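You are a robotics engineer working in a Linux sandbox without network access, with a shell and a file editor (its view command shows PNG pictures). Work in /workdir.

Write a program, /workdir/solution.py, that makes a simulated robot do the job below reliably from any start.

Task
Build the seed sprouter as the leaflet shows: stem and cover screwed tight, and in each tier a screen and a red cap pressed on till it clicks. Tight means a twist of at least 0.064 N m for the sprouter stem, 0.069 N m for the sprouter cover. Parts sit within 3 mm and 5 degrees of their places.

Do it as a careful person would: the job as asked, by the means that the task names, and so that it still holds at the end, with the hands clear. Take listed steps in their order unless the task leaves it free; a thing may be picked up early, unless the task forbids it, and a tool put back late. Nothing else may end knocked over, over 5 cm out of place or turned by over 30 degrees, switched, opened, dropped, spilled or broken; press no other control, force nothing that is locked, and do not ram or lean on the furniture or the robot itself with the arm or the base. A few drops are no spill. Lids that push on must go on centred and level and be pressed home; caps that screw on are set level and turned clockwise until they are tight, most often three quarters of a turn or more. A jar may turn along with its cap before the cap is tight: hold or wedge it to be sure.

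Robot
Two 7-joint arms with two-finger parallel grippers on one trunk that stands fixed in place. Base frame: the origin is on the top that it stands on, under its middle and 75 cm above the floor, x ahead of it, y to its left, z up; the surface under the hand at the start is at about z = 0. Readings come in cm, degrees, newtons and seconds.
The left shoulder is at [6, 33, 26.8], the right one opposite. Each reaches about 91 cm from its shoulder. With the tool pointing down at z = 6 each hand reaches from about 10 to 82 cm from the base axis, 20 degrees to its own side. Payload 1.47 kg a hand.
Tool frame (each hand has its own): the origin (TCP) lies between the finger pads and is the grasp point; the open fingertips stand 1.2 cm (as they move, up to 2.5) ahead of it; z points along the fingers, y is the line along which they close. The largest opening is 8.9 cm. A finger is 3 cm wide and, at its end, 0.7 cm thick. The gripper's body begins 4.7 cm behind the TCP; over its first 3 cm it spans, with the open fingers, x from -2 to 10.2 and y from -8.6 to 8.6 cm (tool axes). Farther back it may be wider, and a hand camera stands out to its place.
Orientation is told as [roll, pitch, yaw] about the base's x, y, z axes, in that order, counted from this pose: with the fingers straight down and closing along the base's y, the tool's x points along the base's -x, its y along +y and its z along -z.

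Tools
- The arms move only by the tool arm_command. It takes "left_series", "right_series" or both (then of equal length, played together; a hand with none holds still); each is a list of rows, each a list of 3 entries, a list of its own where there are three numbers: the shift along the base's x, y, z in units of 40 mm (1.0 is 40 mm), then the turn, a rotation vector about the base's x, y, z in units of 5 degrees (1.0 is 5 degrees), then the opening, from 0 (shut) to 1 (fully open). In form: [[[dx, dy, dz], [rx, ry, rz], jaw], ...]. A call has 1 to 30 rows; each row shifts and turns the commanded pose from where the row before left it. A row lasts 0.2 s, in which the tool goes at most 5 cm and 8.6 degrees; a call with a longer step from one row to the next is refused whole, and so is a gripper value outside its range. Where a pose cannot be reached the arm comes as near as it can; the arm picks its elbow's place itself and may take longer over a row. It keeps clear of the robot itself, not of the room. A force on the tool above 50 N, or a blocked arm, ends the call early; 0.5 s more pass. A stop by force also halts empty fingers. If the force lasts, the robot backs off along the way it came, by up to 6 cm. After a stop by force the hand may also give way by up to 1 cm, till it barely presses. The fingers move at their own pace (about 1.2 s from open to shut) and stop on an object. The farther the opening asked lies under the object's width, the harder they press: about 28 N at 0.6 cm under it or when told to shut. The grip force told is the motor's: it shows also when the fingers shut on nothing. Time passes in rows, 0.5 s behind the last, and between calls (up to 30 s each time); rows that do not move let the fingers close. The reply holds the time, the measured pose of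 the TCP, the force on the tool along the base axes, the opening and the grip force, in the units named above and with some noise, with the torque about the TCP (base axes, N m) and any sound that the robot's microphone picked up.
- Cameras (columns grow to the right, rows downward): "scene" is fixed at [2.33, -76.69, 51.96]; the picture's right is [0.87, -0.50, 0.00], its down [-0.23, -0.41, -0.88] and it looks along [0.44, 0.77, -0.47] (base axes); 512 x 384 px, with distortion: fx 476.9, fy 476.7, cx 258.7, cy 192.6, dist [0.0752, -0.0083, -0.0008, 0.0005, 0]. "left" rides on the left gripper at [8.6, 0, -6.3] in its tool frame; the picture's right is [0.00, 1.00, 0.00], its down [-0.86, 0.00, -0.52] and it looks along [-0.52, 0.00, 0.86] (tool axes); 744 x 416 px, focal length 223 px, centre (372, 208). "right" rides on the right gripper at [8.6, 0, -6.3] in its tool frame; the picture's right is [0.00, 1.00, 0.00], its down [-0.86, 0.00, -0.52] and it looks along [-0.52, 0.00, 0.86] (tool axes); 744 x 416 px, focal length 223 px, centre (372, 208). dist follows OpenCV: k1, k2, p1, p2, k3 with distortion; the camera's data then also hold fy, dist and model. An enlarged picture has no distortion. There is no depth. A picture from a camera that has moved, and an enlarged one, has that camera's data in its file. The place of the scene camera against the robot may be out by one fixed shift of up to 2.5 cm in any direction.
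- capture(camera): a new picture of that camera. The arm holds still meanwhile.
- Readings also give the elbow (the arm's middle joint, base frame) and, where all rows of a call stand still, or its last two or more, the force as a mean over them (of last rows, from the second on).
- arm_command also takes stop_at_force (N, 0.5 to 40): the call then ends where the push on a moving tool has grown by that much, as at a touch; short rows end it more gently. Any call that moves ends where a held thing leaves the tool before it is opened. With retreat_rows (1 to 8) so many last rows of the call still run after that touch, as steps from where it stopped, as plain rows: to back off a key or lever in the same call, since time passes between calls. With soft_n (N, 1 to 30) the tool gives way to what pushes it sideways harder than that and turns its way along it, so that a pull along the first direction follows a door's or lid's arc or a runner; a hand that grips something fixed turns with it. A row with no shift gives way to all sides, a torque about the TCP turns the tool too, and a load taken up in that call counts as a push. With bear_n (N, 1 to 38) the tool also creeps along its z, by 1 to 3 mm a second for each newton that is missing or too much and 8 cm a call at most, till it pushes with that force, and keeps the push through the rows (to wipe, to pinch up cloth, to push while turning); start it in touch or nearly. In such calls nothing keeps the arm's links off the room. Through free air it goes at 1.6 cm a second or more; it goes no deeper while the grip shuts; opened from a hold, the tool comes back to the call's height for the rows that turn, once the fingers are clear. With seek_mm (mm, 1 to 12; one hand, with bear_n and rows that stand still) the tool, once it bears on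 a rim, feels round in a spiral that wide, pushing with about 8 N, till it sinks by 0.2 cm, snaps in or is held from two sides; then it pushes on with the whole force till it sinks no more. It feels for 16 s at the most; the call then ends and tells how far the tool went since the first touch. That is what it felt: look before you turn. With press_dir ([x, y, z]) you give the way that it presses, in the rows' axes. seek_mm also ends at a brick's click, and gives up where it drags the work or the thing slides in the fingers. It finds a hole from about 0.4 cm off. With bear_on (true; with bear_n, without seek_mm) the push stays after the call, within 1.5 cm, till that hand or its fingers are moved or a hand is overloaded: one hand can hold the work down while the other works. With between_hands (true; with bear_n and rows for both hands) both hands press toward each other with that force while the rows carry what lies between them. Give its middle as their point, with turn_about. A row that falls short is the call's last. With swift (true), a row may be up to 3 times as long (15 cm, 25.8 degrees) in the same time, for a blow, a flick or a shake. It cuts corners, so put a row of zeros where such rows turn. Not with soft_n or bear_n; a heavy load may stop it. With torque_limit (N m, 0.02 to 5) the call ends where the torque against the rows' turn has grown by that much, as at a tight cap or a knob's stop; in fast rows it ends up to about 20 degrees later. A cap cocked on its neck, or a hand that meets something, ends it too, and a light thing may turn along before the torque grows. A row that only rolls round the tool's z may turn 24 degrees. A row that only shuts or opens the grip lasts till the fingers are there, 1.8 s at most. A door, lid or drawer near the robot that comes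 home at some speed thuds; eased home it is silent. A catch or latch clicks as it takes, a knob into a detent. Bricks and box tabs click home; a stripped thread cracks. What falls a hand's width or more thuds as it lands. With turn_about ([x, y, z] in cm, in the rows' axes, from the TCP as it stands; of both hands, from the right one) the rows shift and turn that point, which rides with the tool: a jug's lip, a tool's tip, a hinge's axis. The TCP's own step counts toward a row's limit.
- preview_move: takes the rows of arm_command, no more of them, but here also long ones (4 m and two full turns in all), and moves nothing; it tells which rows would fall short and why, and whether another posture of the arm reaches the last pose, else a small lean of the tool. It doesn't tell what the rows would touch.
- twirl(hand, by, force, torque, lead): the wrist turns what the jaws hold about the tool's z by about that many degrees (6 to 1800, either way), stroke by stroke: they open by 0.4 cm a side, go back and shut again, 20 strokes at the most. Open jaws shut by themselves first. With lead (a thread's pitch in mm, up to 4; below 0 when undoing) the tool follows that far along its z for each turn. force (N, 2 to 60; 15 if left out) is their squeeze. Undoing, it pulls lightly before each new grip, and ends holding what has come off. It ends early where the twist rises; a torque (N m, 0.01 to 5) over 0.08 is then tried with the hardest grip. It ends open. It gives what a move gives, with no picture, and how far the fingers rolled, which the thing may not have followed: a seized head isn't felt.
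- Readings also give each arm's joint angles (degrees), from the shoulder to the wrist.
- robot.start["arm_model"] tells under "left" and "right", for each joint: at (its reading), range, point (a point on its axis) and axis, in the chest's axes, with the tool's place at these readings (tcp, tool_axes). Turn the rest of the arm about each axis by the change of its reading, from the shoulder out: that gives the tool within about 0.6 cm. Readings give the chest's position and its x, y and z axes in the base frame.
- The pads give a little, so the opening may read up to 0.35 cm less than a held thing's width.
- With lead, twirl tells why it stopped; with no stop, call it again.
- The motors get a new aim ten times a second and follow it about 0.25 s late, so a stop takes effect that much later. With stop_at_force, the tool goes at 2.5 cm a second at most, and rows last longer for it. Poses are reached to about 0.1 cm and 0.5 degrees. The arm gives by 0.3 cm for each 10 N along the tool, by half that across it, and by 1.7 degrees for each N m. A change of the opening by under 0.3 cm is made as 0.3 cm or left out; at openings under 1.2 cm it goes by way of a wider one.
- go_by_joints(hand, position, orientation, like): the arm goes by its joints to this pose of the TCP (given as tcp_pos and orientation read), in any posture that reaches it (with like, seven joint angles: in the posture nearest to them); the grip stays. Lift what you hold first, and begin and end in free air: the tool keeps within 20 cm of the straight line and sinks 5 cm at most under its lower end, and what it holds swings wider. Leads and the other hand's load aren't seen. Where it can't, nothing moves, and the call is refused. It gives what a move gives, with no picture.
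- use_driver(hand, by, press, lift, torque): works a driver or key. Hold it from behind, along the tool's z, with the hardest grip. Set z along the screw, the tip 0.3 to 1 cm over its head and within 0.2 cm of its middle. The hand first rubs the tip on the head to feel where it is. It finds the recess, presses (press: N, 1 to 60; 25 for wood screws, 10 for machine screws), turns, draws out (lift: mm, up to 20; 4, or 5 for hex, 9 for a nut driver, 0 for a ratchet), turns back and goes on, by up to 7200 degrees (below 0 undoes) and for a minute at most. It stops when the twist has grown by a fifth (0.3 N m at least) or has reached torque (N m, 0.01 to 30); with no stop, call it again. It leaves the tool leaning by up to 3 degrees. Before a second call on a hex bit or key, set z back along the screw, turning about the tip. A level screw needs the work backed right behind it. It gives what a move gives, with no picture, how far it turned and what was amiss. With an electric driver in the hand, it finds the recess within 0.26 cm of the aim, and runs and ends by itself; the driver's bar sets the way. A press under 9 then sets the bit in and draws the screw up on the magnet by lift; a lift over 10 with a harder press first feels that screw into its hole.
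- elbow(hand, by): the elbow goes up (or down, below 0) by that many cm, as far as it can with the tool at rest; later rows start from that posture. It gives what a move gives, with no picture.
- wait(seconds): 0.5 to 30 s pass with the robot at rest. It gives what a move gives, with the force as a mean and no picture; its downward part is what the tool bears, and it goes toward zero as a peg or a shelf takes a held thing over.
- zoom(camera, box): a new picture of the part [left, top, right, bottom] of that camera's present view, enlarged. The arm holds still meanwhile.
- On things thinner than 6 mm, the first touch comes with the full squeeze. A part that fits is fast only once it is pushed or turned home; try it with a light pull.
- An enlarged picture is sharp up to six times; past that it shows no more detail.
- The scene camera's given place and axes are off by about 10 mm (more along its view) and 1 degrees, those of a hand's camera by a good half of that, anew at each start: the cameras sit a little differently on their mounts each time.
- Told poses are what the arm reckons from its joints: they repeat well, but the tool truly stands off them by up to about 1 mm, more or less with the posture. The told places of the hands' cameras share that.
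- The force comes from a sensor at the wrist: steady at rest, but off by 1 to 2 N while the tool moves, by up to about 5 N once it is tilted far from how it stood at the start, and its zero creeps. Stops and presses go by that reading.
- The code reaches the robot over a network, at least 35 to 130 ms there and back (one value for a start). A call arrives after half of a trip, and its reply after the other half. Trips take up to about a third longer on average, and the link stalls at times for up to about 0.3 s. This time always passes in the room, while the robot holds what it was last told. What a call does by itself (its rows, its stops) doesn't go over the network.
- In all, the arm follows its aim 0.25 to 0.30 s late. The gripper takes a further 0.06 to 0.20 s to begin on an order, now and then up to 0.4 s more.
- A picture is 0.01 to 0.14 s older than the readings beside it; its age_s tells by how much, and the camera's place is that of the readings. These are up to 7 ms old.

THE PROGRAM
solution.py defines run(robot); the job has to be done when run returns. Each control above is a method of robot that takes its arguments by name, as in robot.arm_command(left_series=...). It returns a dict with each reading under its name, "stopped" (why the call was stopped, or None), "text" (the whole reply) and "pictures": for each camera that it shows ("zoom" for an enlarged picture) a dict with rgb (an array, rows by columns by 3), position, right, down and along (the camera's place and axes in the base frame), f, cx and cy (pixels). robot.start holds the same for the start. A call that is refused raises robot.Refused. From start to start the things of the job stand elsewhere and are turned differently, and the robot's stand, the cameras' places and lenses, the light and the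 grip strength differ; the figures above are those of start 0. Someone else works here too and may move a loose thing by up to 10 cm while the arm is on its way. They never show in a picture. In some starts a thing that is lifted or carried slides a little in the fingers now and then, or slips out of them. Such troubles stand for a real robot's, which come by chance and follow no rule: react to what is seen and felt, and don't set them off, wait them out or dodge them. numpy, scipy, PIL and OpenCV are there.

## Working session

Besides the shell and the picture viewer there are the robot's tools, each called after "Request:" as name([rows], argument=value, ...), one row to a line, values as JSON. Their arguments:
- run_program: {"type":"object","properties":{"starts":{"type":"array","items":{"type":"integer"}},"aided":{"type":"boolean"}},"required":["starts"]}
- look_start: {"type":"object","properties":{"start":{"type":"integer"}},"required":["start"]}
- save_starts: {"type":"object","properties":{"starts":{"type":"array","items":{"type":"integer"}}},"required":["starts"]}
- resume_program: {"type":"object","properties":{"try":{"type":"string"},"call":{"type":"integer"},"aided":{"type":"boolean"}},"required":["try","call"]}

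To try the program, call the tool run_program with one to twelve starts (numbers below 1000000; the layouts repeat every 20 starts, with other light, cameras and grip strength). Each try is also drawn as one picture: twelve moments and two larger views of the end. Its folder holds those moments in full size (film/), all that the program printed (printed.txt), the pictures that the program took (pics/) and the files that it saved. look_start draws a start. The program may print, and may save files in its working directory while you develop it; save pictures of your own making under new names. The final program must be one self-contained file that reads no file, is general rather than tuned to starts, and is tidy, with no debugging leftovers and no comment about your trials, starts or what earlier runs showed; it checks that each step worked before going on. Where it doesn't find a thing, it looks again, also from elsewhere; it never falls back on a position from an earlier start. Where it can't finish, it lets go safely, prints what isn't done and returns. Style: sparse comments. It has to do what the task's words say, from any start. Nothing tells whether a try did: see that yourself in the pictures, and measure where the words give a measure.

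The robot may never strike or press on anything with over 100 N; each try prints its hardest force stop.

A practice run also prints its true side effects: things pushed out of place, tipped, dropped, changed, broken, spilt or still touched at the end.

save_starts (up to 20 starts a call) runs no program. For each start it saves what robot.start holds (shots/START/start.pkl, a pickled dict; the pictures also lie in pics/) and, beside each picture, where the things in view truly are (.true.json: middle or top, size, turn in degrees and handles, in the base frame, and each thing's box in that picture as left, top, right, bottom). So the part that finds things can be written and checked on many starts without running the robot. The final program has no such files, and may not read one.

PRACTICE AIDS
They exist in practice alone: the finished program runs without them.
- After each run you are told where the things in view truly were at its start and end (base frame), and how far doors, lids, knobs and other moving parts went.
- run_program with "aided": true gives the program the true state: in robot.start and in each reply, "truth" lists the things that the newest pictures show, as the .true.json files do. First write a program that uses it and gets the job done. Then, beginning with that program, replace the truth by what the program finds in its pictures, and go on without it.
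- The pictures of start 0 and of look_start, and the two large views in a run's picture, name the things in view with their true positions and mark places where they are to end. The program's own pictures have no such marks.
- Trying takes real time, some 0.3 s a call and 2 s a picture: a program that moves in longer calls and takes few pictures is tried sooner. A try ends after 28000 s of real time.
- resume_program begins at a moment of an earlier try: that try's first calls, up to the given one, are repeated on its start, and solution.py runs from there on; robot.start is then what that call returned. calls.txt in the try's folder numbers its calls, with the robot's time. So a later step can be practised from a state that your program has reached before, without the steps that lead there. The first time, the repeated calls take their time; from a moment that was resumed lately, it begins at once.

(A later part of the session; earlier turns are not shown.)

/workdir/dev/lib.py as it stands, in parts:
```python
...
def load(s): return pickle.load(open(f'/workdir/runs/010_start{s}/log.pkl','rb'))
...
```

Request:
run_program(starts=[0,1,2,3,5,9,10,14,15,16,18,24], aided=true)

```text
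start 0: the program ran to its end; ended at 1232 s after 462 calls; force stops 0; side effects: none; picture: runs/015_start0/film.png
truly, at the start (base frame, cm): sprouter tier middle [47.5, 15.5, 2.4], turned -90.0 degrees; seed screen middle [42.0, -14.3, 2.0], turned -178.0 degrees; sprouter tier middle [51.2, 33.5, 2.4], turned 82.0 degrees; seed screen middle [48.5, -29.8, 2.0], turned -18.0 degrees; sprouter tier middle [27.8, 29.9, 2.4], turned -98.0 degrees; seed screen middle [21.5, -18.8, 1.6], turned 94.0 degrees; sprouter stem middle [49.5, 0.0, 6.0], turned -90.0 degrees; siphon cap middle [22.4, -30.2, 0.8], turned -172.0 degrees; siphon cap middle [23.9, -10.0, 0.8], turned 88.0 degrees; siphon cap middle [50.3, -7.7, 1.7], turned -175.0 degrees; sprouter cover middle [32.5, 15.5, 2.5], turned -90.0 degrees; sprouter base middle [35.0, 0.0, 3.0], turned -90.0 degrees; sprouter work board middle [40.0, 0.0, 1.1], turned -90.0 degrees; orange t-shirt middle [73.6, 29.3, 3.2], its own corners (two of the hem, then the upper outer ends) [[75.0, 21.1, 0.2], [73.2, 27.9, 0.2], [83.9, 33.9, 0.1], [66.1, 23.6, 0.1]], the middle of its top edge [76.1, 37.0, 0.6], 19% lying open; sprouter leaflet middle [68.9, -4.2, 13.3], turned -93.0 degrees
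truly, at the end (base frame, cm): sprouter tier middle [35.3, -0.1, 5.4], turned -92.0 degrees; seed screen middle [35.3, -0.1, 5.3], turned -93.0 degrees; sprouter tier middle [35.2, -0.1, 11.4], turned -90.0 degrees; seed screen middle [35.2, -0.1, 11.3], turned -90.0 degrees; sprouter tier middle [35.2, -0.2, 8.4], turned -84.0 degrees; seed screen middle [35.3, -0.1, 8.3], turned -83.0 degrees; sprouter stem middle [35.2, -0.1, 9.0], turned -130.0 degrees; siphon cap middle [31.6, -0.1, 11.5], turned -156.0 degrees; siphon cap middle [31.7, 0.0, 5.5], turned -117.0 degrees; siphon cap middle [31.6, -0.5, 8.5], turned 21.0 degrees; sprouter cover middle [35.2, -0.1, 14.5], turned -100.0 degrees
Looking again: the cap is not where it was expected.
The cap is not home yet.
The sprouter is built.
calls 462 pics 98 cpu 52 t 1232.3

start 1: the program ran to its end; ended at 842 s after 367 calls; force stops 0; side effects: none; picture: runs/015_start1/film.png
truly, at the start (base frame, cm): sprouter tier middle [49.6, 11.3, 2.4], turned 109.0 degrees; seed screen middle [49.9, -15.4, 2.0], turned -172.0 degrees; sprouter tier middle [54.5, 26.4, 2.4], turned -99.0 degrees; seed screen middle [47.5, -28.5, 2.0], turned -90.0 degrees; sprouter tier middle [28.0, 29.9, 2.4], turned 124.0 degrees; seed screen middle [33.2, -18.5, 2.0], turned -135.0 degrees; sprouter stem middle [49.5, 0.0, 6.0], turned -90.0 degrees; siphon cap middle [22.2, -23.7, 0.8], turned 96.0 degrees; siphon cap middle [20.9, -2.8, 0.8], turned -172.0 degrees; siphon cap middle [57.7, -28.8, 0.8], turned 44.0 degrees; sprouter cover middle [32.5, 15.5, 2.5], turned -90.0 degrees; sprouter leaflet middle [67.5, -4.0, 13.3], turned -90.0 degrees; sprouter work board middle [40.0, 0.0, 1.1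], turned -90.0 degrees; sprouter base middle [35.0, 0.0, 3.0], turned -90.0 degrees; orange t-shirt middle [73.6, 29.3, 3.2], its own corners (two of the hem, then the upper outer ends) [[75.0, 21.1, 0.2], [73.2, 27.9, 0.2], [83.9, 33.9, 0.1], [66.1, 23.6, 0.1]], the middle of its top edge [76.1, 37.0, 0.6], 19% lying open
truly, at the end (base frame, cm): sprouter tier middle [35.0, 0.1, 5.4], turned -89.0 degrees; seed screen middle [34.9, 0.1, 8.3], turned -90.0 degrees; sprouter tier middle [54.5, 26.4, 2.4], turned -99.0 degrees; seed screen middle [47.5, -28.5, 2.0], turned -90.0 degrees; sprouter tier middle [34.9, 0.0, 8.4], turned -90.0 degrees; seed screen middle [35.1, 0.1, 5.3], turned -89.0 degrees; sprouter stem middle [35.0, 0.0, 9.0], turned -45.0 degrees; siphon cap middle [22.2, -23.7, 0.8], turned 96.0 degrees; siphon cap middle [31.4, 0.0, 5.5], turned -1.0 degrees; siphon cap middle [57.7, -28.8, 0.8], turned 44.0 degrees; sprouter cover middle [32.5, 15.5, 2.5], turned -90.0 degrees
Looking again: the tier is not where it was expected.
The cap is not home yet.
Looking again: the screen's spigot or hole does not show.
Looking again: the left arm fell short of its aim.
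Looking again: the left arm fell short of its aim.
Looking again: the left arm fell short of its aim.
Looking again: the left arm fell short of its aim.
Looking again: the left arm fell short of its aim.
Looking again: the left arm fell short of its aim.
Stopped: the cap could not be fitted. Not fitted: cap, tier, screen, cap, cover.
calls 367 pics 107 cpu 87 t 841.8

start 2: the program ran to its end; ended at 2459 s after 593 calls; force stops 0; side effects: none; picture: runs/015_start2/film.png
truly, at the start (base frame, cm): sprouter tier middle [41.5, 15.5, 2.4], turned -139.0 degrees; seed screen middle [45.6, -16.0, 2.0], turned -108.0 degrees; sprouter tier middle [47.0, 32.3, 2.4], turned 93.0 degrees; seed screen middle [47.5, -28.5, 2.0], turned -90.0 degrees; sprouter tier middle [33.0, 30.0, 2.4], turned -90.0 degrees; seed screen middle [25.3, -17.4, 2.0], turned 52.0 degrees; sprouter stem middle [49.5, 0.0, 6.0], turned -90.0 degrees; siphon cap middle [23.2, -29.9, 0.8], turned 164.0 degrees; siphon cap middle [23.6, 1.7, 0.8], turned 50.0 degrees; siphon cap middle [50.8, -6.8, 1.7], turned -153.0 degrees; sprouter cover middle [22.1, 15.6, 2.2], turned -88.0 degrees; sprouter leaflet middle [67.5, -4.0, 13.3], turned -90.0 degrees; sprouter base middle [35.0, 0.0, 3.0], turned -90.0 degrees; sprouter work board middle [40.0, 0.0, 1.1], turned -90.0 degrees
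truly, at the end (base frame, cm): sprouter tier middle [35.0, -0.3, 5.4], turned -93.0 degrees; seed screen middle [35.1, -0.4, 8.3], turned -93.0 degrees; sprouter tier middle [35.1, -0.3, 11.4], turned -94.0 degrees; seed screen middle [47.5, -28.5, 2.0], turned -90.0 degrees; sprouter tier middle [35.1, -0.3, 8.4], turned -93.0 degrees; seed screen middle [35.2, -0.3, 11.3], turned -93.0 degrees; sprouter stem middle [35.0, -0.3, 9.0], turned -145.0 degrees; siphon cap middle [31.5, -0.1, 11.5], turned 28.0 degrees; siphon cap middle [31.4, -0.1, 5.5], turned -31.0 degrees; siphon cap middle [31.5, -0.1, 8.5], turned 15.0 degrees; sprouter cover middle [22.1, 15.6, 2.1], turned -88.0 degrees
Looking again: the screen is not where it was expected.
Looking again: the left hand met something on its way.
The cap is not home yet.
The cap is not home yet.
Looking again: the right hand met something on its way.
Looking again: the right hand met something on its way.
The cap is not home yet.
Looking again: go_by_joints was refused: it found no way there; nothing moved.
The cover is not home yet.
The cover is not home yet.
The cover is not home yet.
The cover is not home yet.
The cover is not home yet.
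Stopped: the cover could not be fitted. Not fitted: cover.
calls 593 pics 128 cpu 82 t 2459.1

start 3: the program ran to its end; ended at 668 s after 270 calls; force stops 0; side effects: none; picture: runs/015_start3/film.png
truly, at the start (base frame, cm): sprouter tier middle [49.0, 8.7, 2.4], turned 98.0 degrees; seed screen middle [49.6, -10.4, 2.0], turned 71.0 degrees; sprouter tier middle [47.7, 32.3, 2.4], turned -170.0 degrees; seed screen middle [49.5, -28.9, 2.0], turned -131.0 degrees; seed screen middle [33.0, -28.5, 2.0], turned -90.0 degrees; sprouter stem middle [49.5, 0.0, 6.0], turned -90.0 degrees; siphon cap middle [30.3, -18.9, 1.7], turned 124.0 degrees; siphon cap middle [21.9, -11.7, 0.8], turned -49.0 degrees; siphon cap middle [39.6, -9.4, 1.7], turned 134.0 degrees; sprouter cover middle [32.5, 15.5, 2.5], turned -90.0 degrees; sprouter leaflet middle [67.5, -4.0, 13.3], turned -90.0 degrees; sprouter base middle [35.0, 0.0, 3.0], turned -90.0 degrees; sprouter work board middle [40.0, 0.0, 1.1], turned -90.0 degrees; orange t-shirt middle [73.6, 29.3, 3.2], its own corners (two of the hem, then the upper outer ends) [[75.0, 21.1, 0.2], [73.2, 27.9, 0.2], [83.9, 33.9, 0.1], [66.1, 23.6, 0.1]], the middle of its top edge [76.1, 37.0, 0.6], 19% lying open
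truly, at the end (base frame, cm): sprouter tier middle [48.7, 9.7, 2.4], turned 91.0 degrees; seed screen middle [49.6, -10.4, 2.0], turned 71.0 degrees; sprouter tier middle [47.7, 32.3, 2.4], turned -170.0 degrees; seed screen middle [49.5, -28.9, 2.0], turned -131.0 degrees; sprouter tier middle [23.7, 32.6, 2.2], turned -87.0 degrees; seed screen middle [33.0, -28.5, 2.0], turned -90.0 degrees; sprouter stem middle [35.0, 0.0, 9.0], turned -44.0 degrees; siphon cap middle [30.2, -18.8, 1.7], turned 125.0 degrees; siphon cap middle [21.9, -11.7, 0.8], turned -49.0 degrees; siphon cap middle [39.5, -9.3, 1.7], turned 133.0 degrees; sprouter cover middle [32.5, 15.5, 2.5], turned -90.0 degrees
Looking again: the tier's spigot or hole does not show.
Looking again: the tier's spigot or hole does not show.
Looking again: the tier's spigot or hole does not show.
Looking again: the tier's spigot or hole does not show.
Looking again: the tier's spigot or hole does not show.
Looking again: the tier's spigot or hole does not show.
Stopped: the tier could not be fitted. Not fitted: tier, screen, cap, tier, screen, cap, tier, screen, cap, cover.
calls 270 pics 74 cpu 53 t 668.1

start 5: the program ran to its end; ended at 1106 s after 413 calls; force stops 0; side effects: none; picture: runs/015_start5/film.png
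truly, at the start (base frame, cm): sprouter tier middle [47.5, 15.5, 2.4], turned -90.0 degrees; seed screen middle [47.5, -15.0, 2.0], turned -90.0 degrees; sprouter tier middle [49.4, 33.4, 2.4], turned 155.0 degrees; seed screen middle [48.8, -30.2, 2.0], turned 14.0 degrees; sprouter tier middle [31.3, 24.6, 2.4], turned 138.0 degrees; seed screen middle [30.4, -30.8, 2.0], turned -132.0 degrees; sprouter stem middle [49.5, 0.0, 6.0], turned -90.0 degrees; siphon cap middle [27.1, -15.3, 1.7], turned -118.0 degrees; siphon cap middle [21.2, -9.8, 0.8], turned -122.0 degrees; siphon cap middle [48.3, -3.4, 1.7], turned 137.0 degrees; sprouter cover middle [19.9, 5.1, 2.0], turned 75.0 degrees; sprouter base middle [35.0, 0.0, 3.0], turned -90.0 degrees; sprouter work board middle [40.0, 0.0, 1.1], turned -90.0 degrees; sprouter leaflet middle [67.5, -4.0, 13.3], turned -90.0 degrees; orange t-shirt middle [73.6, 29.3, 3.2], its own corners (two of the hem, then the upper outer ends) [[75.0, 21.1, 0.2], [73.2, 27.9, 0.2], [83.9, 33.9, 0.1], [66.1, 23.6, 0.1]], the middle of its top edge [76.1, 37.0, 0.6], 19% lying open
truly, at the end (base frame, cm): sprouter tier middle [35.0, -0.1, 5.4], turned -106.0 degrees; seed screen middle [35.1, -0.1, 5.3], turned -105.0 degrees; sprouter tier middle [35.0, -0.1, 11.4], turned -105.0 degrees; seed screen middle [35.1, -0.2, 11.3], turned -105.0 degrees; sprouter tier middle [35.0, -0.1, 8.4], turned -105.0 degrees; seed screen middle [35.1, -0.1, 8.3], turned -105.0 degrees; sprouter stem middle [35.0, 0.0, 9.0], turned -62.0 degrees; siphon cap middle [31.5, 0.9, 8.5], turned 13.0 degrees; siphon cap middle [31.5, 0.9, 11.5], turned 140.0 degrees; siphon cap middle [31.5, 0.9, 5.5], turned -2.0 degrees; sprouter cover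 middle [35.0, 0.0, 14.5], turned 29.0 degrees
The cap is not home yet.
The sprouter is built.
calls 413 pics 85 cpu 43 t 1105.8

start 9: the program ran to its end; ended at 650 s after 264 calls; force stops 0; side effects: none; picture: runs/015_start9/film.png
truly, at the start (base frame, cm): sprouter tier middle [46.9, 16.9, 2.4], turned 25.0 degrees; seed screen middle [45.5, -15.7, 2.0], turned -78.0 degrees; sprouter tier middle [53.4, 33.0, 2.4], turned -167.0 degrees; seed screen middle [47.5, -28.5, 2.0], turned -90.0 degrees; sprouter tier middle [23.8, 32.4, 2.2], turned 12.0 degrees; seed screen middle [32.9, -30.6, 2.0], turned 22.0 degrees; sprouter stem middle [49.5, 0.0, 6.0], turned -90.0 degrees; siphon cap middle [21.3, 3.9, 0.8], turned 81.0 degrees; siphon cap middle [19.7, -1.5, 0.8], turned -20.0 degrees; siphon cap middle [54.7, -3.5, 1.7], turned -170.0 degrees; sprouter cover middle [24.3, 15.0, 2.4], turned 108.0 degrees; sprouter base middle [35.0, 0.0, 3.0], turned -90.0 degrees; sprouter work board middle [40.0, 0.0, 1.1], turned -90.0 degrees; sprouter leaflet middle [68.8, -4.1, 13.3], turned -92.0 degrees
truly, at the end (base frame, cm): sprouter tier middle [35.0, 0.0, 5.4], turned -87.0 degrees; seed screen middle [34.9, 0.0, 5.3], turned -86.0 degrees; sprouter tier middle [53.4, 33.0, 2.4], turned -167.0 degrees; seed screen middle [47.5, -28.5, 2.0], turned -90.0 degrees; sprouter tier middle [23.8, 32.4, 2.2], turned 12.0 degrees; seed screen middle [32.9, -30.6, 2.0], turned 22.0 degrees; sprouter stem middle [34.9, 0.0, 9.0], turned -43.0 degrees; siphon cap middle [31.4, -0.2, 5.5], turned 4.0 degrees; siphon cap middle [19.7, -1.5, 0.8], turned -20.0 degrees; siphon cap middle [54.6, -3.5, 1.7], turned -170.0 degrees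; sprouter cover middle [24.3, 15.0, 2.4], turned 108.0 degrees
The cap is not home yet.
Looking again: go_by_joints was refused: it found no way there; nothing moved.
Looking again: go_by_joints was refused: it found no way there; nothing moved.
Looking again: go_by_joints was refused: it found no way there; nothing moved.
Looking again: go_by_joints was refused: it found no way there; nothing moved.
Looking again: go_by_joints was refused: it found no way there; nothing moved.
Looking again: go_by_joints was refused: it found no way there; nothing moved.
Stopped: the tier could not be fitted. Not fitted: tier, screen, cap, tier, screen, cap, cover.
calls 264 pics 74 cpu 63 t 649.5

start 10: the program ran to its end; ended at 694 s after 288 calls; force stops 0; side effects: none; picture: runs/015_start10/film.png
truly, at the start (base frame, cm): sprouter tier middle [47.4, 18.0, 2.4], turned -65.0 degrees; seed screen middle [47.5, -15.0, 2.0], turned -90.0 degrees; sprouter tier middle [54.1, 34.6, 2.4], turned 9.0 degrees; seed screen middle [47.5, -28.5, 2.0], turned -90.0 degrees; sprouter tier middle [33.0, 30.0, 2.4], turned -90.0 degrees; seed screen middle [31.1, -29.7, 2.0], turned -5.0 degrees; sprouter stem middle [49.5, 0.0, 6.0], turned -90.0 degrees; siphon cap middle [25.1, -21.8, 1.7], turned 141.0 degrees; siphon cap middle [25.2, -0.9, 1.7], turned 136.0 degrees; siphon cap middle [36.2, -12.5, 1.7], turned -174.0 degrees; sprouter cover middle [32.5, 15.5, 2.5], turned -90.0 degrees; sprouter leaflet middle [68.2, -4.4, 13.3], turned -88.0 degrees; sprouter base middle [35.0, 0.0, 3.0], turned -90.0 degrees; sprouter work board middle [40.0, 0.0, 1.1], turned -90.0 degrees; orange t-shirt middle [73.6, 29.3, 3.2], its own corners (two of the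 hem, then the upper outer ends) [[75.0, 21.1, 0.2], [73.2, 27.9, 0.2], [83.9, 33.9, 0.1], [66.1, 23.6, 0.1]], the middle of its top edge [76.1, 37.0, 0.6], 19% lying open
truly, at the end (base frame, cm): sprouter tier middle [35.0, -0.2, 5.4], turned -89.0 degrees; seed screen middle [47.5, -15.0, 2.0], turned -90.0 degrees; sprouter tier middle [54.1, 34.6, 2.4], turned 9.0 degrees; seed screen middle [47.5, -28.5, 2.0], turned -90.0 degrees; sprouter tier middle [34.9, -0.1, 8.4], turned -93.0 degrees; seed screen middle [30.9, -29.9, 2.0], turned -4.0 degrees; sprouter stem middle [35.0, -0.2, 9.0], turned -132.0 degrees; siphon cap middle [25.1, -21.5, 1.7], turned 79.0 degrees; siphon cap middle [31.4, -0.2, 5.5], turned 81.0 degrees; siphon cap middle [36.1, -12.3, 1.7], turned 115.0 degrees; sprouter cover middle [32.5, 15.5, 2.5], turned -90.0 degrees
Looking again: the screen's spigot or hole does not show.
Looking again: the screen's spigot or hole does not show.
Looking again: the screen's spigot or hole does not show.
Looking again: stopped in row 5 (left hand): the held thing left the tool; the commanded pose is now the measured one.
Looking again: the screen's spigot or hole does not show.
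Looking again: the screen's spigot or hole does not show.
Looking again: the screen's spigot or hole does not show.
Stopped: the screen could not be fitted. Not fitted: screen, cap, tier, screen, cap, cover.
calls 288 pics 83 cpu 65 t 694.2

start 14: the program ran to its end; ended at 1302 s after 464 calls; force stops 0; side effects: none; picture: runs/015_start14/film.png
truly, at the start (base frame, cm): sprouter tier middle [47.5, 15.5, 2.4], turned -90.0 degrees; seed screen middle [47.5, -15.0, 2.0], turned -90.0 degrees; sprouter tier middle [47.5, 30.0, 2.4], turned -90.0 degrees; seed screen middle [45.9, -32.0, 2.0], turned -3.0 degrees; sprouter tier middle [32.0, 31.9, 2.4], turned 51.0 degrees; seed screen middle [26.2, -29.0, 2.0], turned 65.0 degrees; sprouter stem middle [49.5, 0.0, 6.0], turned -90.0 degrees; siphon cap middle [21.4, -10.9, 0.8], turned 77.0 degrees; siphon cap middle [21.1, -1.6, 0.8], turned -94.0 degrees; siphon cap middle [38.7, -20.1, 1.7], turned 117.0 degrees; sprouter cover middle [32.5, 15.5, 2.5], turned -90.0 degrees; sprouter leaflet middle [67.3, -4.2, 13.3], turned -89.0 degrees; sprouter base middle [35.0, 0.0, 3.0], turned -90.0 degrees; sprouter work board middle [40.0, 0.0, 1.1], turned -90.0 degrees
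truly, at the end (base frame, cm): sprouter tier middle [35.1, 0.2, 5.4], turned -96.0 degrees; seed screen middle [35.1, 0.2, 5.3], turned -95.0 degrees; sprouter tier middle [35.2, 0.2, 11.4], turned -96.0 degrees; seed screen middle [35.2, 0.3, 11.3], turned -96.0 degrees; sprouter tier middle [35.2, 0.2, 8.4], turned -97.0 degrees; seed screen middle [35.2, 0.3, 8.3], turned -96.0 degrees; sprouter stem middle [35.1, 0.2, 9.0], turned -130.0 degrees; siphon cap middle [31.6, 0.7, 8.5], turned 5.0 degrees; siphon cap middle [31.6, 0.6, 5.5], turned 11.0 degrees; siphon cap middle [31.6, 0.6, 11.5], turned -15.0 degrees; sprouter cover middle [35.1, 0.2, 14.5], turned 129.0 degrees
The cap is not home yet.
The cap is not home yet.
The cap is not home yet.
The cap is not home yet.
The cap is not home yet.
The cap is not home yet.
The sprouter is built.
calls 464 pics 87 cpu 40 t 1302.2

start 15: the program ran to its end; ended at 807 s after 347 calls; force stops 0; side effects: none; picture: runs/015_start15/film.png
truly, at the start (base frame, cm): sprouter tier middle [45.7, 15.2, 2.4], turned -96.0 degrees; seed screen middle [50.5, -16.0, 2.0], turned 0.0 degrees; sprouter tier middle [44.0, 31.2, 2.4], turned 147.0 degrees; seed screen middle [44.2, -28.1, 2.0], turned 3.0 degrees; sprouter tier middle [28.9, 32.3, 2.4], turned -88.0 degrees; seed screen middle [26.2, -31.7, 2.0], turned -84.0 degrees; sprouter stem middle [49.5, 0.0, 6.0], turned -90.0 degrees; siphon cap middle [25.1, -1.6, 1.7], turned 164.0 degrees; siphon cap middle [29.5, -23.8, 1.7], turned 32.0 degrees; siphon cap middle [54.7, -23.6, 1.7], turned -29.0 degrees; sprouter cover middle [25.2, 16.8, 2.5], turned -126.0 degrees; sprouter base middle [35.0, 0.0, 3.0], turned -90.0 degrees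; sprouter work board middle [40.0, 0.0, 1.1], turned -90.0 degrees; sprouter leaflet middle [67.6, -4.3, 13.3], turned -90.0 degrees; orange t-shirt middle [73.6, 29.3, 3.2], its own corners (two of the hem, then the upper outer ends) [[75.0, 21.1, 0.2], [73.2, 27.9, 0.2], [83.9, 33.9, 0.1], [66.1, 23.6, 0.1]], the middle of its top edge [76.1, 37.0, 0.6], 19% lying open
truly, at the end (base frame, cm): sprouter tier middle [35.0, 0.1, 5.4], turned -91.0 degrees; seed screen middle [35.0, 0.2, 5.3], turned -91.0 degrees; sprouter tier middle [35.0, 0.1, 8.4], turned -89.0 degrees; seed screen middle [35.0, 0.2, 8.3], turned -89.0 degrees; sprouter tier middle [28.9, 32.3, 2.4], turned -88.0 degrees; seed screen middle [26.2, -31.7, 2.0], turned -84.0 degrees; sprouter stem middle [35.0, 0.1, 9.0], turned -43.0 degrees; siphon cap middle [31.4, 0.2, 5.5], turned 30.0 degrees; siphon cap middle [29.5, -23.9, 1.7], turned -86.0 degrees; siphon cap middle [54.7, -23.8, 1.7], turned -101.0 degrees; sprouter cover middle [25.2, 16.8, 2.5], turned -126.0 degrees
Looking again: the left arm fell short of its aim.
Looking again: the left arm fell short of its aim.
Looking again: the left arm fell short of its aim.
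Looking again: the left arm fell short of its aim.
Looking again: the left arm fell short of its aim.
Looking again: the left arm fell short of its aim.
Stopped: the cap could not be fitted. Not fitted: cap, tier, screen, cap, cover.
calls 347 pics 98 cpu 78 t 807.4

start 16: the program ran to its end; ended at 715 s after 282 calls; force stops 0; side effects: none; picture: runs/015_start16/film.png
truly, at the start (base frame, cm): sprouter tier middle [44.3, 17.9, 2.4], turned 88.0 degrees; seed screen middle [47.5, -15.0, 2.0], turned -90.0 degrees; sprouter tier middle [55.3, 34.4, 2.4], turned -63.0 degrees; seed screen middle [50.9, -26.8, 2.0], turned 82.0 degrees; sprouter tier middle [28.9, 32.5, 2.4], turned 8.0 degrees; seed screen middle [16.8, -23.2, 1.1], turned -179.0 degrees; sprouter stem middle [49.5, 0.0, 6.0], turned -90.0 degrees; siphon cap middle [21.6, -12.1, 0.8], turned -65.0 degrees; siphon cap middle [31.0, -24.9, 1.7], turned 176.0 degrees; siphon cap middle [46.3, -1.4, 1.7], turned 133.0 degrees; sprouter cover middle [29.5, 14.1, 2.5], turned -90.0 degrees; sprouter base middle [35.0, 0.0, 3.0], turned -90.0 degrees; sprouter work board middle [40.0, 0.0, 1.1], turned -90.0 degrees; sprouter leaflet middle [67.5, -4.0, 13.3], turned -90.0 degrees
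truly, at the end (base frame, cm): sprouter tier middle [34.9, -0.1, 5.4], turned -88.0 degrees; seed screen middle [34.9, 0.0, 5.3], turned -89.0 degrees; sprouter tier middle [55.4, 34.4, 2.4], turned -63.0 degrees; seed screen middle [50.9, -26.8, 2.0], turned 82.0 degrees; sprouter tier middle [35.0, 0.0, 8.4], turned -90.0 degrees; seed screen middle [16.8, -23.2, 1.1], turned -179.0 degrees; sprouter stem middle [35.0, 0.0, 9.0], turned -126.0 degrees; siphon cap middle [21.6, -12.1, 0.8], turned -65.0 degrees; siphon cap middle [31.0, -24.9, 1.7], turned 176.0 degrees; siphon cap middle [31.3, -0.2, 5.5], turned -9.0 degrees; sprouter cover middle [29.5, 14.1, 2.5], turned -90.0 degrees
Looking again: go_by_joints was refused: it found no way there; nothing moved.
Looking again: go_by_joints was refused: it found no way there; nothing moved.
Looking again: go_by_joints was refused: it found no way there; nothing moved.
Looking again: go_by_joints was refused: it found no way there; nothing moved.
Looking again: go_by_joints was refused: it found no way there; nothing moved.
Looking again: go_by_joints was refused: it found no way there; nothing moved.
Stopped: the screen could not be fitted. Not fitted: screen, cap, tier, screen, cap, cover.
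calls 282 pics 75 cpu 80 t 714.7

start 18: the program ran to its end; ended at 1142 s after 419 calls; force stops 0; side effects: none; picture: runs/015_start18/film.png
truly, at the start (base frame, cm): sprouter tier middle [47.5, 15.5, 2.4], turned -90.0 degrees; seed screen middle [47.5, -15.0, 2.0], turned -90.0 degrees; sprouter tier middle [52.0, 34.0, 2.4], turned 141.0 degrees; seed screen middle [47.5, -28.5, 2.0], turned -90.0 degrees; sprouter tier middle [35.5, 33.7, 2.4], turned -105.0 degrees; seed screen middle [33.0, -28.5, 2.0], turned -90.0 degrees; sprouter stem middle [49.5, 0.0, 6.0], turned -90.0 degrees; siphon cap middle [23.6, -29.9, 0.8], turned 109.0 degrees; siphon cap middle [26.4, -14.9, 1.7], turned 150.0 degrees; siphon cap middle [39.8, -11.2, 1.7], turned -152.0 degrees; sprouter cover middle [19.8, 6.7, 2.0], turned 3.0 degrees; sprouter base middle [35.0, 0.0, 3.0], turned -90.0 degrees; sprouter work board middle [40.0, 0.0, 1.1], turned -90.0 degrees; sprouter leaflet middle [67.5, -4.0, 13.3], turned -90.0 degrees; orange t-shirt middle [73.6, 29.3, 3.2], its own corners (two of the hem, then the upper outer ends) [[75.0, 21.1, 0.2], [73.2, 27.9, 0.2], [83.9, 33.9, 0.1], [66.1, 23.6, 0.1]], the middle of its top edge [76.1, 37.0, 0.6], 19% lying open
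truly, at the end (base frame, cm): sprouter tier middle [34.9, -0.2, 5.4], turned -108.0 degrees; seed screen middle [34.9, -0.2, 5.3], turned -108.0 degrees; sprouter tier middle [35.0, -0.2, 11.4], turned -106.0 degrees; seed screen middle [35.0, -0.2, 11.3], turned -105.0 degrees; sprouter tier middle [34.9, -0.2, 8.4], turned -105.0 degrees; seed screen middle [34.8, -0.1, 8.3], turned -105.0 degrees; sprouter stem middle [34.9, -0.2, 9.0], turned -144.0 degrees; siphon cap middle [31.5, 0.7, 11.5], turned -8.0 degrees; siphon cap middle [31.4, 0.8, 8.5], turned 147.0 degrees; siphon cap middle [31.5, 0.9, 5.5], turned -27.0 degrees; sprouter cover middle [34.9, -0.2, 14.5], turned -94.0 degrees
The cap is not home yet.
The sprouter is built.
calls 419 pics 87 cpu 45 t 1141.8

start 24: the program ran to its end; ended at 106 s after 58 calls; force stops 0; side effects: none; picture: runs/015_start24/film.png
truly, at the start (base frame, cm): sprouter tier middle [43.5, 16.7, 2.4], turned -80.0 degrees; seed screen middle [42.5, -15.0, 2.0], turned -90.0 degrees; sprouter tier middle [42.3, 33.6, 2.4], turned -148.0 degrees; seed screen middle [42.9, -27.4, 2.0], turned -105.0 degrees; sprouter tier middle [28.0, 30.0, 2.4], turned -90.0 degrees; seed screen middle [21.9, -28.1, 2.0], turned 70.0 degrees; sprouter stem middle [44.5, 0.0, 6.0], turned -90.0 degrees; siphon cap middle [15.0, 3.3, 0.8], turned -48.0 degrees; siphon cap middle [15.0, -17.7, 0.8], turned 7.0 degrees; siphon cap middle [30.3, -19.6, 1.7], turned 146.0 degrees; sprouter cover middle [27.5, 15.5, 2.5], turned -90.0 degrees; sprouter leaflet middle [63.8, -4.0, 13.3], turned -90.0 degrees; sprouter work board middle [35.0, 0.0, 1.1], turned -90.0 degrees; sprouter base middle [30.0,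 0.0, 3.0], turned -90.0 degrees; orange t-shirt middle [68.6, 29.3, 3.2], its own corners (two of the hem, then the upper outer ends) [[69.9, 21.1, 0.2], [68.2, 27.9, 0.2], [78.9, 34.0, 0.1], [61.1, 23.6, 0.1]], the middle of its top edge [71.1, 37.0, 0.6], 19% lying open
truly, at the end (base frame, cm): sprouter tier middle [43.5, 16.7, 2.4], turned -80.0 degrees; seed screen middle [42.5, -15.0, 2.0], turned -90.0 degrees; sprouter tier middle [42.3, 33.6, 2.4], turned -148.0 degrees; seed screen middle [42.9, -27.4, 2.0], turned -105.0 degrees; sprouter tier middle [28.0, 30.0, 2.4], turned -90.0 degrees; seed screen middle [21.9, -28.1, 2.0], turned 70.0 degrees; sprouter stem middle [44.5, 0.0, 6.0], turned -90.0 degrees; siphon cap middle [15.0, 3.3, 0.8], turned -48.0 degrees; siphon cap middle [15.0, -17.7, 0.8], turned 7.0 degrees; siphon cap middle [30.3, -19.6, 1.7], turned 146.0 degrees; sprouter cover middle [27.5, 15.5, 2.5], turned -90.0 degrees
Looking again: go_by_joints was refused: it found no way there; nothing moved.
Looking again: go_by_joints was refused: it found no way there; nothing moved.
Looking again: go_by_joints was refused: it found no way there; nothing moved.
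Stopped: the base could not be measured. Not fitted: stem, tier, screen, cap, tier, screen, cap, tier, screen, cap, cover.
calls 58 pics 24 cpu 19 t 105.9
```

```bash
cd /workdir; cat > dev/ctx.sh <<'E'
#!/bin/bash
# ctx.sh run pattern before after [max]
grep -n -m${5:-1} -B${3:-6} -A${4:-1} -E "$2" runs/$1/dev.txt | cut -d: -f2- | sed -E 's/^[0-9]+-//; s/ +/ /g' | cut -c1-230
E
chmod +x dev/ctx.sh; for s in 24 9 16 2; do echo "#### $s"; dev/ctx.sh 015_start$s REFUSED 3 0; done; for s in 1 15; do echo "#### $s"; dev/ctx.sh 015_start$s 'fell short' 6 0; done; echo; grep -h "heard" runs/015_*/dev.txt | sed -E 's/.*(\{[^}]*\}).*heard/\1 heard/' | sort | uniq -c
```

```text
#### 24
 16 33.3 FIT 2 calibrate base v [6] m 0.69 d [ 0.16 -0.65 -2.78] turn 0.7 err [-0.08 0.03 -1.34] true [30.0, 0.0, 3.0] yaw -90.0 tilt 0
 17 37.0 r go_by 0 [27.02 -6.78 22.94] [ 0. 21.8 -110.2] F [-0.3 0.1 0.1] w 8.89 q [ 8. -51. 34. 156. 46. 58. -56.]
 18 37.0 FIT 3 calibrate base v [7] m 0.65 d [ 0.02 -0.78 -2.72] turn 0.8 err [-0.21 -0.11 -1.27] true [30.0, 0.0, 3.0] yaw -90.0 tilt 0
 19 37.0 REFUSED go_by_joints go_by_joints was refused: it found no way there; nothing moved
#### 9
 172 449.5 -> find_mark tier v 39 dir 281.9
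 172 449.5 == pick right tier
 173 454.3 l go_by 0 [24.98 55.05 35. ] [ -0.1 -0.2 -90. ] F [-0.2 -0.4 0.4] w 8.88 q [-49. -36. -0. 129. -0. 88. 41.]
 174 454.3 REFUSED go_by_joints go_by_joints was refused: it found no way there; nothing moved
#### 16
 204 541.5 FIT 38 on_stack tier v [45] m 0.47 d [ 0.09 0.07 -0.02] turn 0.6 err [ 0.09 0.06 -0.02] true [35.0, 0.0, 8.4] yaw -90.0 tilt 0
 204 541.5 -> find_mark tier v 45 dir 180.4
 204 541.5 == add screen
 205 541.5 REFUSED go_by_joints go_by_joints was refused: it found no way there; nothing moved
#### 2
 504 1164.2 FIT 74 inspect cover v [113] m 0.85 d [-0.01 0.03 -0.11] turn 0.3 err [ 0.11 -0.05 0.08] true [22.1, 15.6, 2.1] yaw -88.0 tilt 6
 504 1164.2 == pick right cover
 505 1168.6 l go_by 0 [25.02 55.01 35.06] [ 0.2 0. -89.7] F [0.1 0.4 0. ] w 8.88 q [-49. -36. -0. 129. 0. 87. 41.]
 506 1168.6 REFUSED go_by_joints go_by_joints was refused: it found no way there; nothing moved
#### 1
#### 15
 195 476.1 -> locate_cap v [47, 48] lean 90 dir 4.1 err [0.1 0.19 0.1 ] true [29.5, -23.9, 1.7] yaw -86.0 tilt 90
 195 476.1 == pick left cap
 196 481.8 r go_by 0 [ 24.99 -55.07 35.04] [ 0. -0.1 89.7] F [ 0.3 -0.2 0.3] w 8.88 q [-48. -36. -1. 129. -0. 87. 41.]
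 197 486.3 l go_by 0 [ 28.01 -23.88 23.02] [ 0.2 -0.2 3.9] F [-0.3 0.3 -0.2] w 8.84 q [ 67. 28. 3. 79. -2. 73. -106.]
 198 488.1 l arm_c 1 [ 28.02 -23.86 23.01] [ 0.2 -0.2 4. ] F [-0.1 0.6 -0.1] w 2.74
 7} [ 27.99 -23.85 19.44] [ 0.2 -0.1 4. ] F [-0.4 0.6 -0.4] w 2.74 >> left hand out of reach, approached as far as the arm can: row 3 (row 3: the arm would meet the other arm; short by 1.8 cm and 0.0 degrees)
 199 490.3 TROUBLE pick the left arm fell short of its aim

      1 {'bear_n': 8, 'seek_mm': 3} heard: snap | stopped in row 6 (left hand): it sank and bears again, or is held from two sides; the commanded pose is now the measured one
      1 {'stop_at_force': 13} heard: snap | TOUCH7
      2 {'stop_at_force': 20} heard: snap | TOUCH8
     10 {'stop_at_force': 20} heard: snap | TOUCH9
      1 {'stop_at_force': 30} heard: snap | TOUCH12
      1 {'stop_at_force': 30} heard: snap | TOUCH14
      1 {'stop_at_force': 40} heard: snap | TOUCH14
      3 {'stop_at_force': 40} heard: snap | TOUCH15
```

```bash
cd /workdir; for s in 0 5 14 18 2; do echo "### $s"; grep -E "twirl|on_stack cover|on_stack stem" runs/015_start$s/dev.txt | sed -E 's/ +/ /g; s/\{.*\}//; s/the twist at the wrist rose to the torque asked for/TQ/' | cut -c1-170 | head -14; done; python3 - <<'E'
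import pickle,glob
for s in (0,5,14,18):
    L=pickle.load(open(f'/workdir/runs/015_start{s}/log.pkl','rb')); out=[]; last=None
    for v in L['views']:
        T=v['truth']; b=[t['yaw'] for t in T if t['name']=='sprouter base']; ti=[t['yaw'] for t in sorted(T,key=lambda t:t['centre'][2]) if t['name']=='sprouter tier' and t['centre'][2]>4 and t['centre'][2]<12]
        if b and (b,ti)!=last: out.append((v['call'],b[0],ti)); last=(b,ti)
    print(s,out)
E
```

```text
### 0
 57 168.3 r twirl 0  [35.06 -0.04 12.2 ] [-0.3 -0.4 77.8] F [0.1 0.2 0.1] w 2.16 >> fingers rolled: 960.0 | strokes: 6
 58 191.8 r twirl 0  [35.06 -0.06 12.13] [ 0.1 0.3 -163.5] F [0. 0.1 0.1] w 2.16 >> fingers rolled: 109.0 | strokes: 3 | stopped: TQ
 60 194.4 == on_stack stem right
 64 199.9 FIT 16 on_stack stem v [20] m 0.83 d [ 0.05 -0.01 0.09] turn 0.1 err [ 0.15 -0.01 0.09] true [35.0, 0.0, 9.0] yaw -126.0 tilt 0
 442 1108.5 l twirl 0  [35.23 -0.14 17.39] [ 0.4 -0.3 -19.2] F [-0.8 0.3 -0.1] w 4.48 >> fingers rolled: 1140.0 | strokes: 7
 443 1170.7 l twirl 0  [35.24 -0.13 17.11] [ -0.2 -0.4 -19.4] F [-0.3 0. -0.6] w 4.48 >> fingers rolled: 900.0 | strokes: 6
 444 1195.8 l twirl 0  [35.23 -0.11 17.02] [-0.3 -0.4 42. ] F [-0.3 0. -0.6] w 4.45 >> fingers rolled: 133.0 | strokes: 3 | stopped: TQ
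 446 1198.1 == on_stack cover left
 450 1202.7 FIT 74 on_stack cover v [93] m 0.86 d [0.05 0.05 0.02] turn 0.3 err [ 0.07 -0.04 -0.08] true [35.2, -0.1, 14.5] yaw -100.0 tilt 0
### 5
 55 177.7 l twirl 0  [34.98 0.03 11.91] [ 0.1 -0.3 90. ] F [ 0.1 -0.1 0. ] w 2.16 >> fingers rolled: 1071.0 | strokes: 8 | stopped: TQ
 57 180.3 == on_stack stem left
 61 185.0 FIT 16 on_stack stem v [20] m 0.82 d [0.03 0.01 0.11] turn 0.1 err [-0. 0.02 0.09] true [35.0, 0.0, 9.0] yaw -48.0 tilt 0
 393 971.2 l twirl 0  [34.97 -0.04 17.15] [ 0.7 -0.1 -18.9] F [-0.2 -0.2 0.2] w 4.48 >> fingers rolled: 1140.0 | strokes: 7
 394 1035.5 l twirl 0  [34.94 -0.04 16.95] [ 0.3 -0.2 -19.1] F [ 0. -0.2 0.3] w 4.48 >> fingers rolled: 900.0 | strokes: 6
 395 1070.7 l twirl 0  [35.02 -0.1 16.88] [-0.1 -0.7 71.2] F [-0.2 -0.4 0.3] w 4.52 >> fingers rolled: 168.0 | strokes: 5 | stopped: TQ
 397 1073.0 == on_stack cover left
 401 1077.2 FIT 71 on_stack cover v [80] m 0.83 d [-0.01 0.03 0.03] turn 0.2 err [-0.01 -0.01 -0.05] true [35.0, 0.0, 14.5] yaw 29.0 tilt 0
### 14
 56 174.3 r twirl 0  [34.94 -0.11 12.08] [ 0.4 0.5 78.1] F [ 0. 0.2 -0.5] w 2.16 >> fingers rolled: 960.0 | strokes: 6
 57 198.5 r twirl 0  [34.91 -0.06 12.01] [ -0.1 -0.6 -172.3] F [-0.1 0.2 -0.4] w 2.16 >> fingers rolled: 115.0 | strokes: 3 | stopped: TQ
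 59 201.2 == on_stack stem right
 63 207.0 FIT 16 on_stack stem v [20] m 0.82 d [-0.04 -0. 0.07] turn 0.1 err [-0.07 -0.07 0.09] true [35.0, 0.0, 9.0] yaw -130.0 tilt 0
 444 1156.1 l twirl 0  [35.1 0.09 16.87] [ -0.1 0. -17.7] F [-0.4 -0.1 -0.7] w 4.44 >> fingers rolled: 1140.0 | strokes: 7
 445 1218.2 l twirl 0  [35.13 0.1 16.64] [ 0.4 -0.6 -18.1] F [-0.5 -0.3 -0.9] w 4.44 >> fingers rolled: 900.0 | strokes: 6
 446 1265.3 l twirl 0  [35.14 0.19 16.49] [ 0.5 0.1 -116. ] F [-0.7 -0.5 -0.4] w 4.44 >> fingers rolled: 265.0 | strokes: 6 | stopped: TQ
 448 1267.8 == on_stack cover left
 452 1274.5 FIT 75 on_stack cover v [82] m 0.84 d [-0.06 0.37 -0.04] turn 0.3 err [ 0.02 -0.05 -0.11] true [35.1, 0.2, 14.5] yaw 129.0 tilt 0
### 18
 56 172.1 r twirl 0  [35. -0.07 12.16] [ 0.3 0.2 78.2] F [0.4 0.3 0.4] w 2.16 >> fingers rolled: 960.0 | strokes: 6
 57 195.8 r twirl 0  [35. -0.02 12.09] [ -0.1 -0.2 -172.4] F [0.1 0.4 0.1] w 2.16 >> fingers rolled: 110.0 | strokes: 3 | stopped: TQ
 59 198.6 == on_stack stem right
 63 204.2 FIT 16 on_stack stem v [20] m 0.81 d [-0.06 -0.01 0.11] turn 0.0 err [-0.04 -0.03 0.08] true [35.0, 0.0, 9.0] yaw -131.0 tilt 0
 399 1007.6 l twirl 0  [34.97 -0.13 17.15] [ 0.2 -0.7 -19. ] F [-0.5 -0.3 0.6] w 4.44 >> fingers rolled: 1140.0 | strokes: 7
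 400 1070.3 l twirl 0  [34.93 -0.15 16.95] [ 0.3 -0.4 -18.9] F [ 0. -0.1 0.5] w 4.49 >> fingers rolled: 900.0 | strokes: 6
 401 1106.5 l twirl 0  [34.9 -0.24 16.83] [ -0.3 1. 139.7] F [-0.4 0. 0.6] w 4.44 >> fingers rolled: 243.0 | strokes: 4 | stopped: TQ
 403 1108.9 == on_stack cover left
 407 1113.3 FIT 71 on_stack cover v [82] m 0.82 d [-0.01 -0.03 0.05] turn 0.3 err [ 0.09 -0.04 -0.03] true [34.9, -0.2, 14.5] yaw -94.0 tilt 0
### 2
 56 166.3 r twirl 0  [34.88 -0.07 11.89] [-0.6 -0.9 78.1] F [0.3 0.3 0. ] w 2.15 >> fingers rolled: 960.0 | strokes: 6
 57 190.0 r twirl 0  [34.85 -0.07 11.84] [ -0.4 0.6 -178.8] F [0.2 0.6 0.6] w 2.15 >> fingers rolled: 109.0 | strokes: 3 | stopped: TQ
 59 192.8 == on_stack stem right
 63 198.3 FIT 16 on_stack stem v [20] m 0.82 d [ 0.11 -0.17 0.1 ] turn 0.3 err [ 0.11 -0.01 -0.12] true [35.0, -0.1, 9.0] yaw -142.0 tilt 0
 516 1182.8 == on_stack cover
 518 1194.5 FIT 75 on_stack cover v [118] m 0.70 d [-0.1 -0.15 -1.16] turn 0.1 err [ 12.93 -16.04 11.42] true [22.1, 15.6, 2.1] yaw -88.0 tilt 6
 522 1274.7 r twirl 0  [34.97 -0.3 15.75] [ 0.1 -0.3 78.5] F [ 0.2 -0.3 1.1] w 1.27 >> fingers rolled: 960.0 | strokes: 6
 523 1345.1 r twirl 0  [34.87 -0.2 15.57] [-0.4 -0.6 78.7] F [ 0. -0.6 0.9] w 1.27 >> fingers rolled: 900.0 | strokes: 6
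 524 1415.5 r twirl 0  [34.94 -0.26 15.45] [-0.6 0.1 78.5] F [-0.1 -0.5 1.5] w 1.27 >> fingers rolled: 900.0 | strokes: 6
 525 1476.2 r twirl 0  [35.04 -0.2 15.44] [ 0.4 0.4 -160.5] F [-0.4 -0.5 1.6] w 1.27 >> fingers rolled: 419.0 | strokes: 7
 526 1507.1 r twirl 0  [34.99 -0.23 15.44] [ 0. 0.5 130.9] F [-0.2 -0.8 0.8] w 1.27 >> fingers rolled: 209.0 | strokes: 4 | stopped: it turns too hard, or the strokes sli
 528 1510.1 == on_stack cover right
 532 1516.1 FIT 76 on_stack cover v [119] m 0.71 d [-0.06 -0.04 -1.16] turn 0.1 err [ 12.96 -15.93 11.43] true [22.1, 15.6, 2.1] yaw -88.0 tilt 6
 536 1595.7 r twirl 0  [35. -0.21 15.77] [ 0. -1. 78.4] F [ 0.4 -0.5 0.4] w 1.27 >> fingers rolled: 960.0 | strokes: 6
0 [(3, -90.0, []), (64, -91.0, []), (90, -91.0, [-90.0]), (203, -91.0, [-91.0]), (228, -91.0, [-91.0, -90.0]), (255, -91.0, [-92.0, -84.0]), (299, -91.0, [-92.0, -83.0]), (323, -91.0, [-92.0, -83.0, -90.0]), (411, -91.0, [-91.0, -83.0, -90.0]), (421, -91.0, [-91.0, -83.0, -89.0]), (450, -92.0, [-92.0, -84.0, -90.0])]
5 [(3, -90.0, []), (86, -90.0, [-90.0]), (199, -90.0, [-90.0, -89.0]), (293, -90.0, [-90.0, -89.0, -90.0]), (362, -90.0, [-90.0, -89.0, -89.0]), (401, -108.0, [-106.0, -105.0, -105.0])]
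14 [(3, -90.0, []), (89, -90.0, [-90.0]), (184, -90.0, [-89.0]), (245, -90.0, [-89.0, -90.0]), (328, -90.0, [-89.0, -91.0]), (354, -90.0, [-89.0, -91.0, -90.0]), (452, -98.0, [-96.0, -97.0, -96.0])]
18 [(3, -90.0, []), (89, -90.0, [-90.0]), (193, -90.0, [-90.0, -90.0]), (266, -91.0, [-90.0, -88.0]), (291, -91.0, [-90.0, -88.0, -89.0]), (378, -91.0, [-90.0, -88.0, -88.0]), (407, -108.0, [-108.0, -105.0, -106.0])]
```

```bash
cd /workdir && ls && ls src dev runs 2>/dev/null | head -100 && wc -l src/*
```

```text
dev
dev.txt
pics
runs
shots
solution.py
src
start0
dev:
ba.py
build.sh
ctx.sh
ex.py
ex2.py
ex3.py
geo.py
lib.py
mont.py
mounts.pkl
plan.py
z_dev.py

runs:
002_start0
003_start0
004_start0
005_start0
006_start0
007_start0
008_start0
009_start0
010_start0
010_start11
010_start12
010_start13
010_start16
010_start17
010_start2
010_start4
010_start6
010_start7
010_start8
010_start9
011_start0
012_start0
013_start0
014_start0
015_start0
015_start1
015_start10
015_start14
015_start15
015_start16
015_start18
015_start2
015_start24
015_start3
015_start5
015_start9

src:
a_geom.py
b_vision.py
c_find.py
d_arm.py
e_bench.py
f_job.py
  103 src/a_geom.py
  240 src/b_vision.py
  272 src/c_find.py
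  155 src/d_arm.py
   76 src/e_bench.py
  484 src/f_job.py
 1330 total
```

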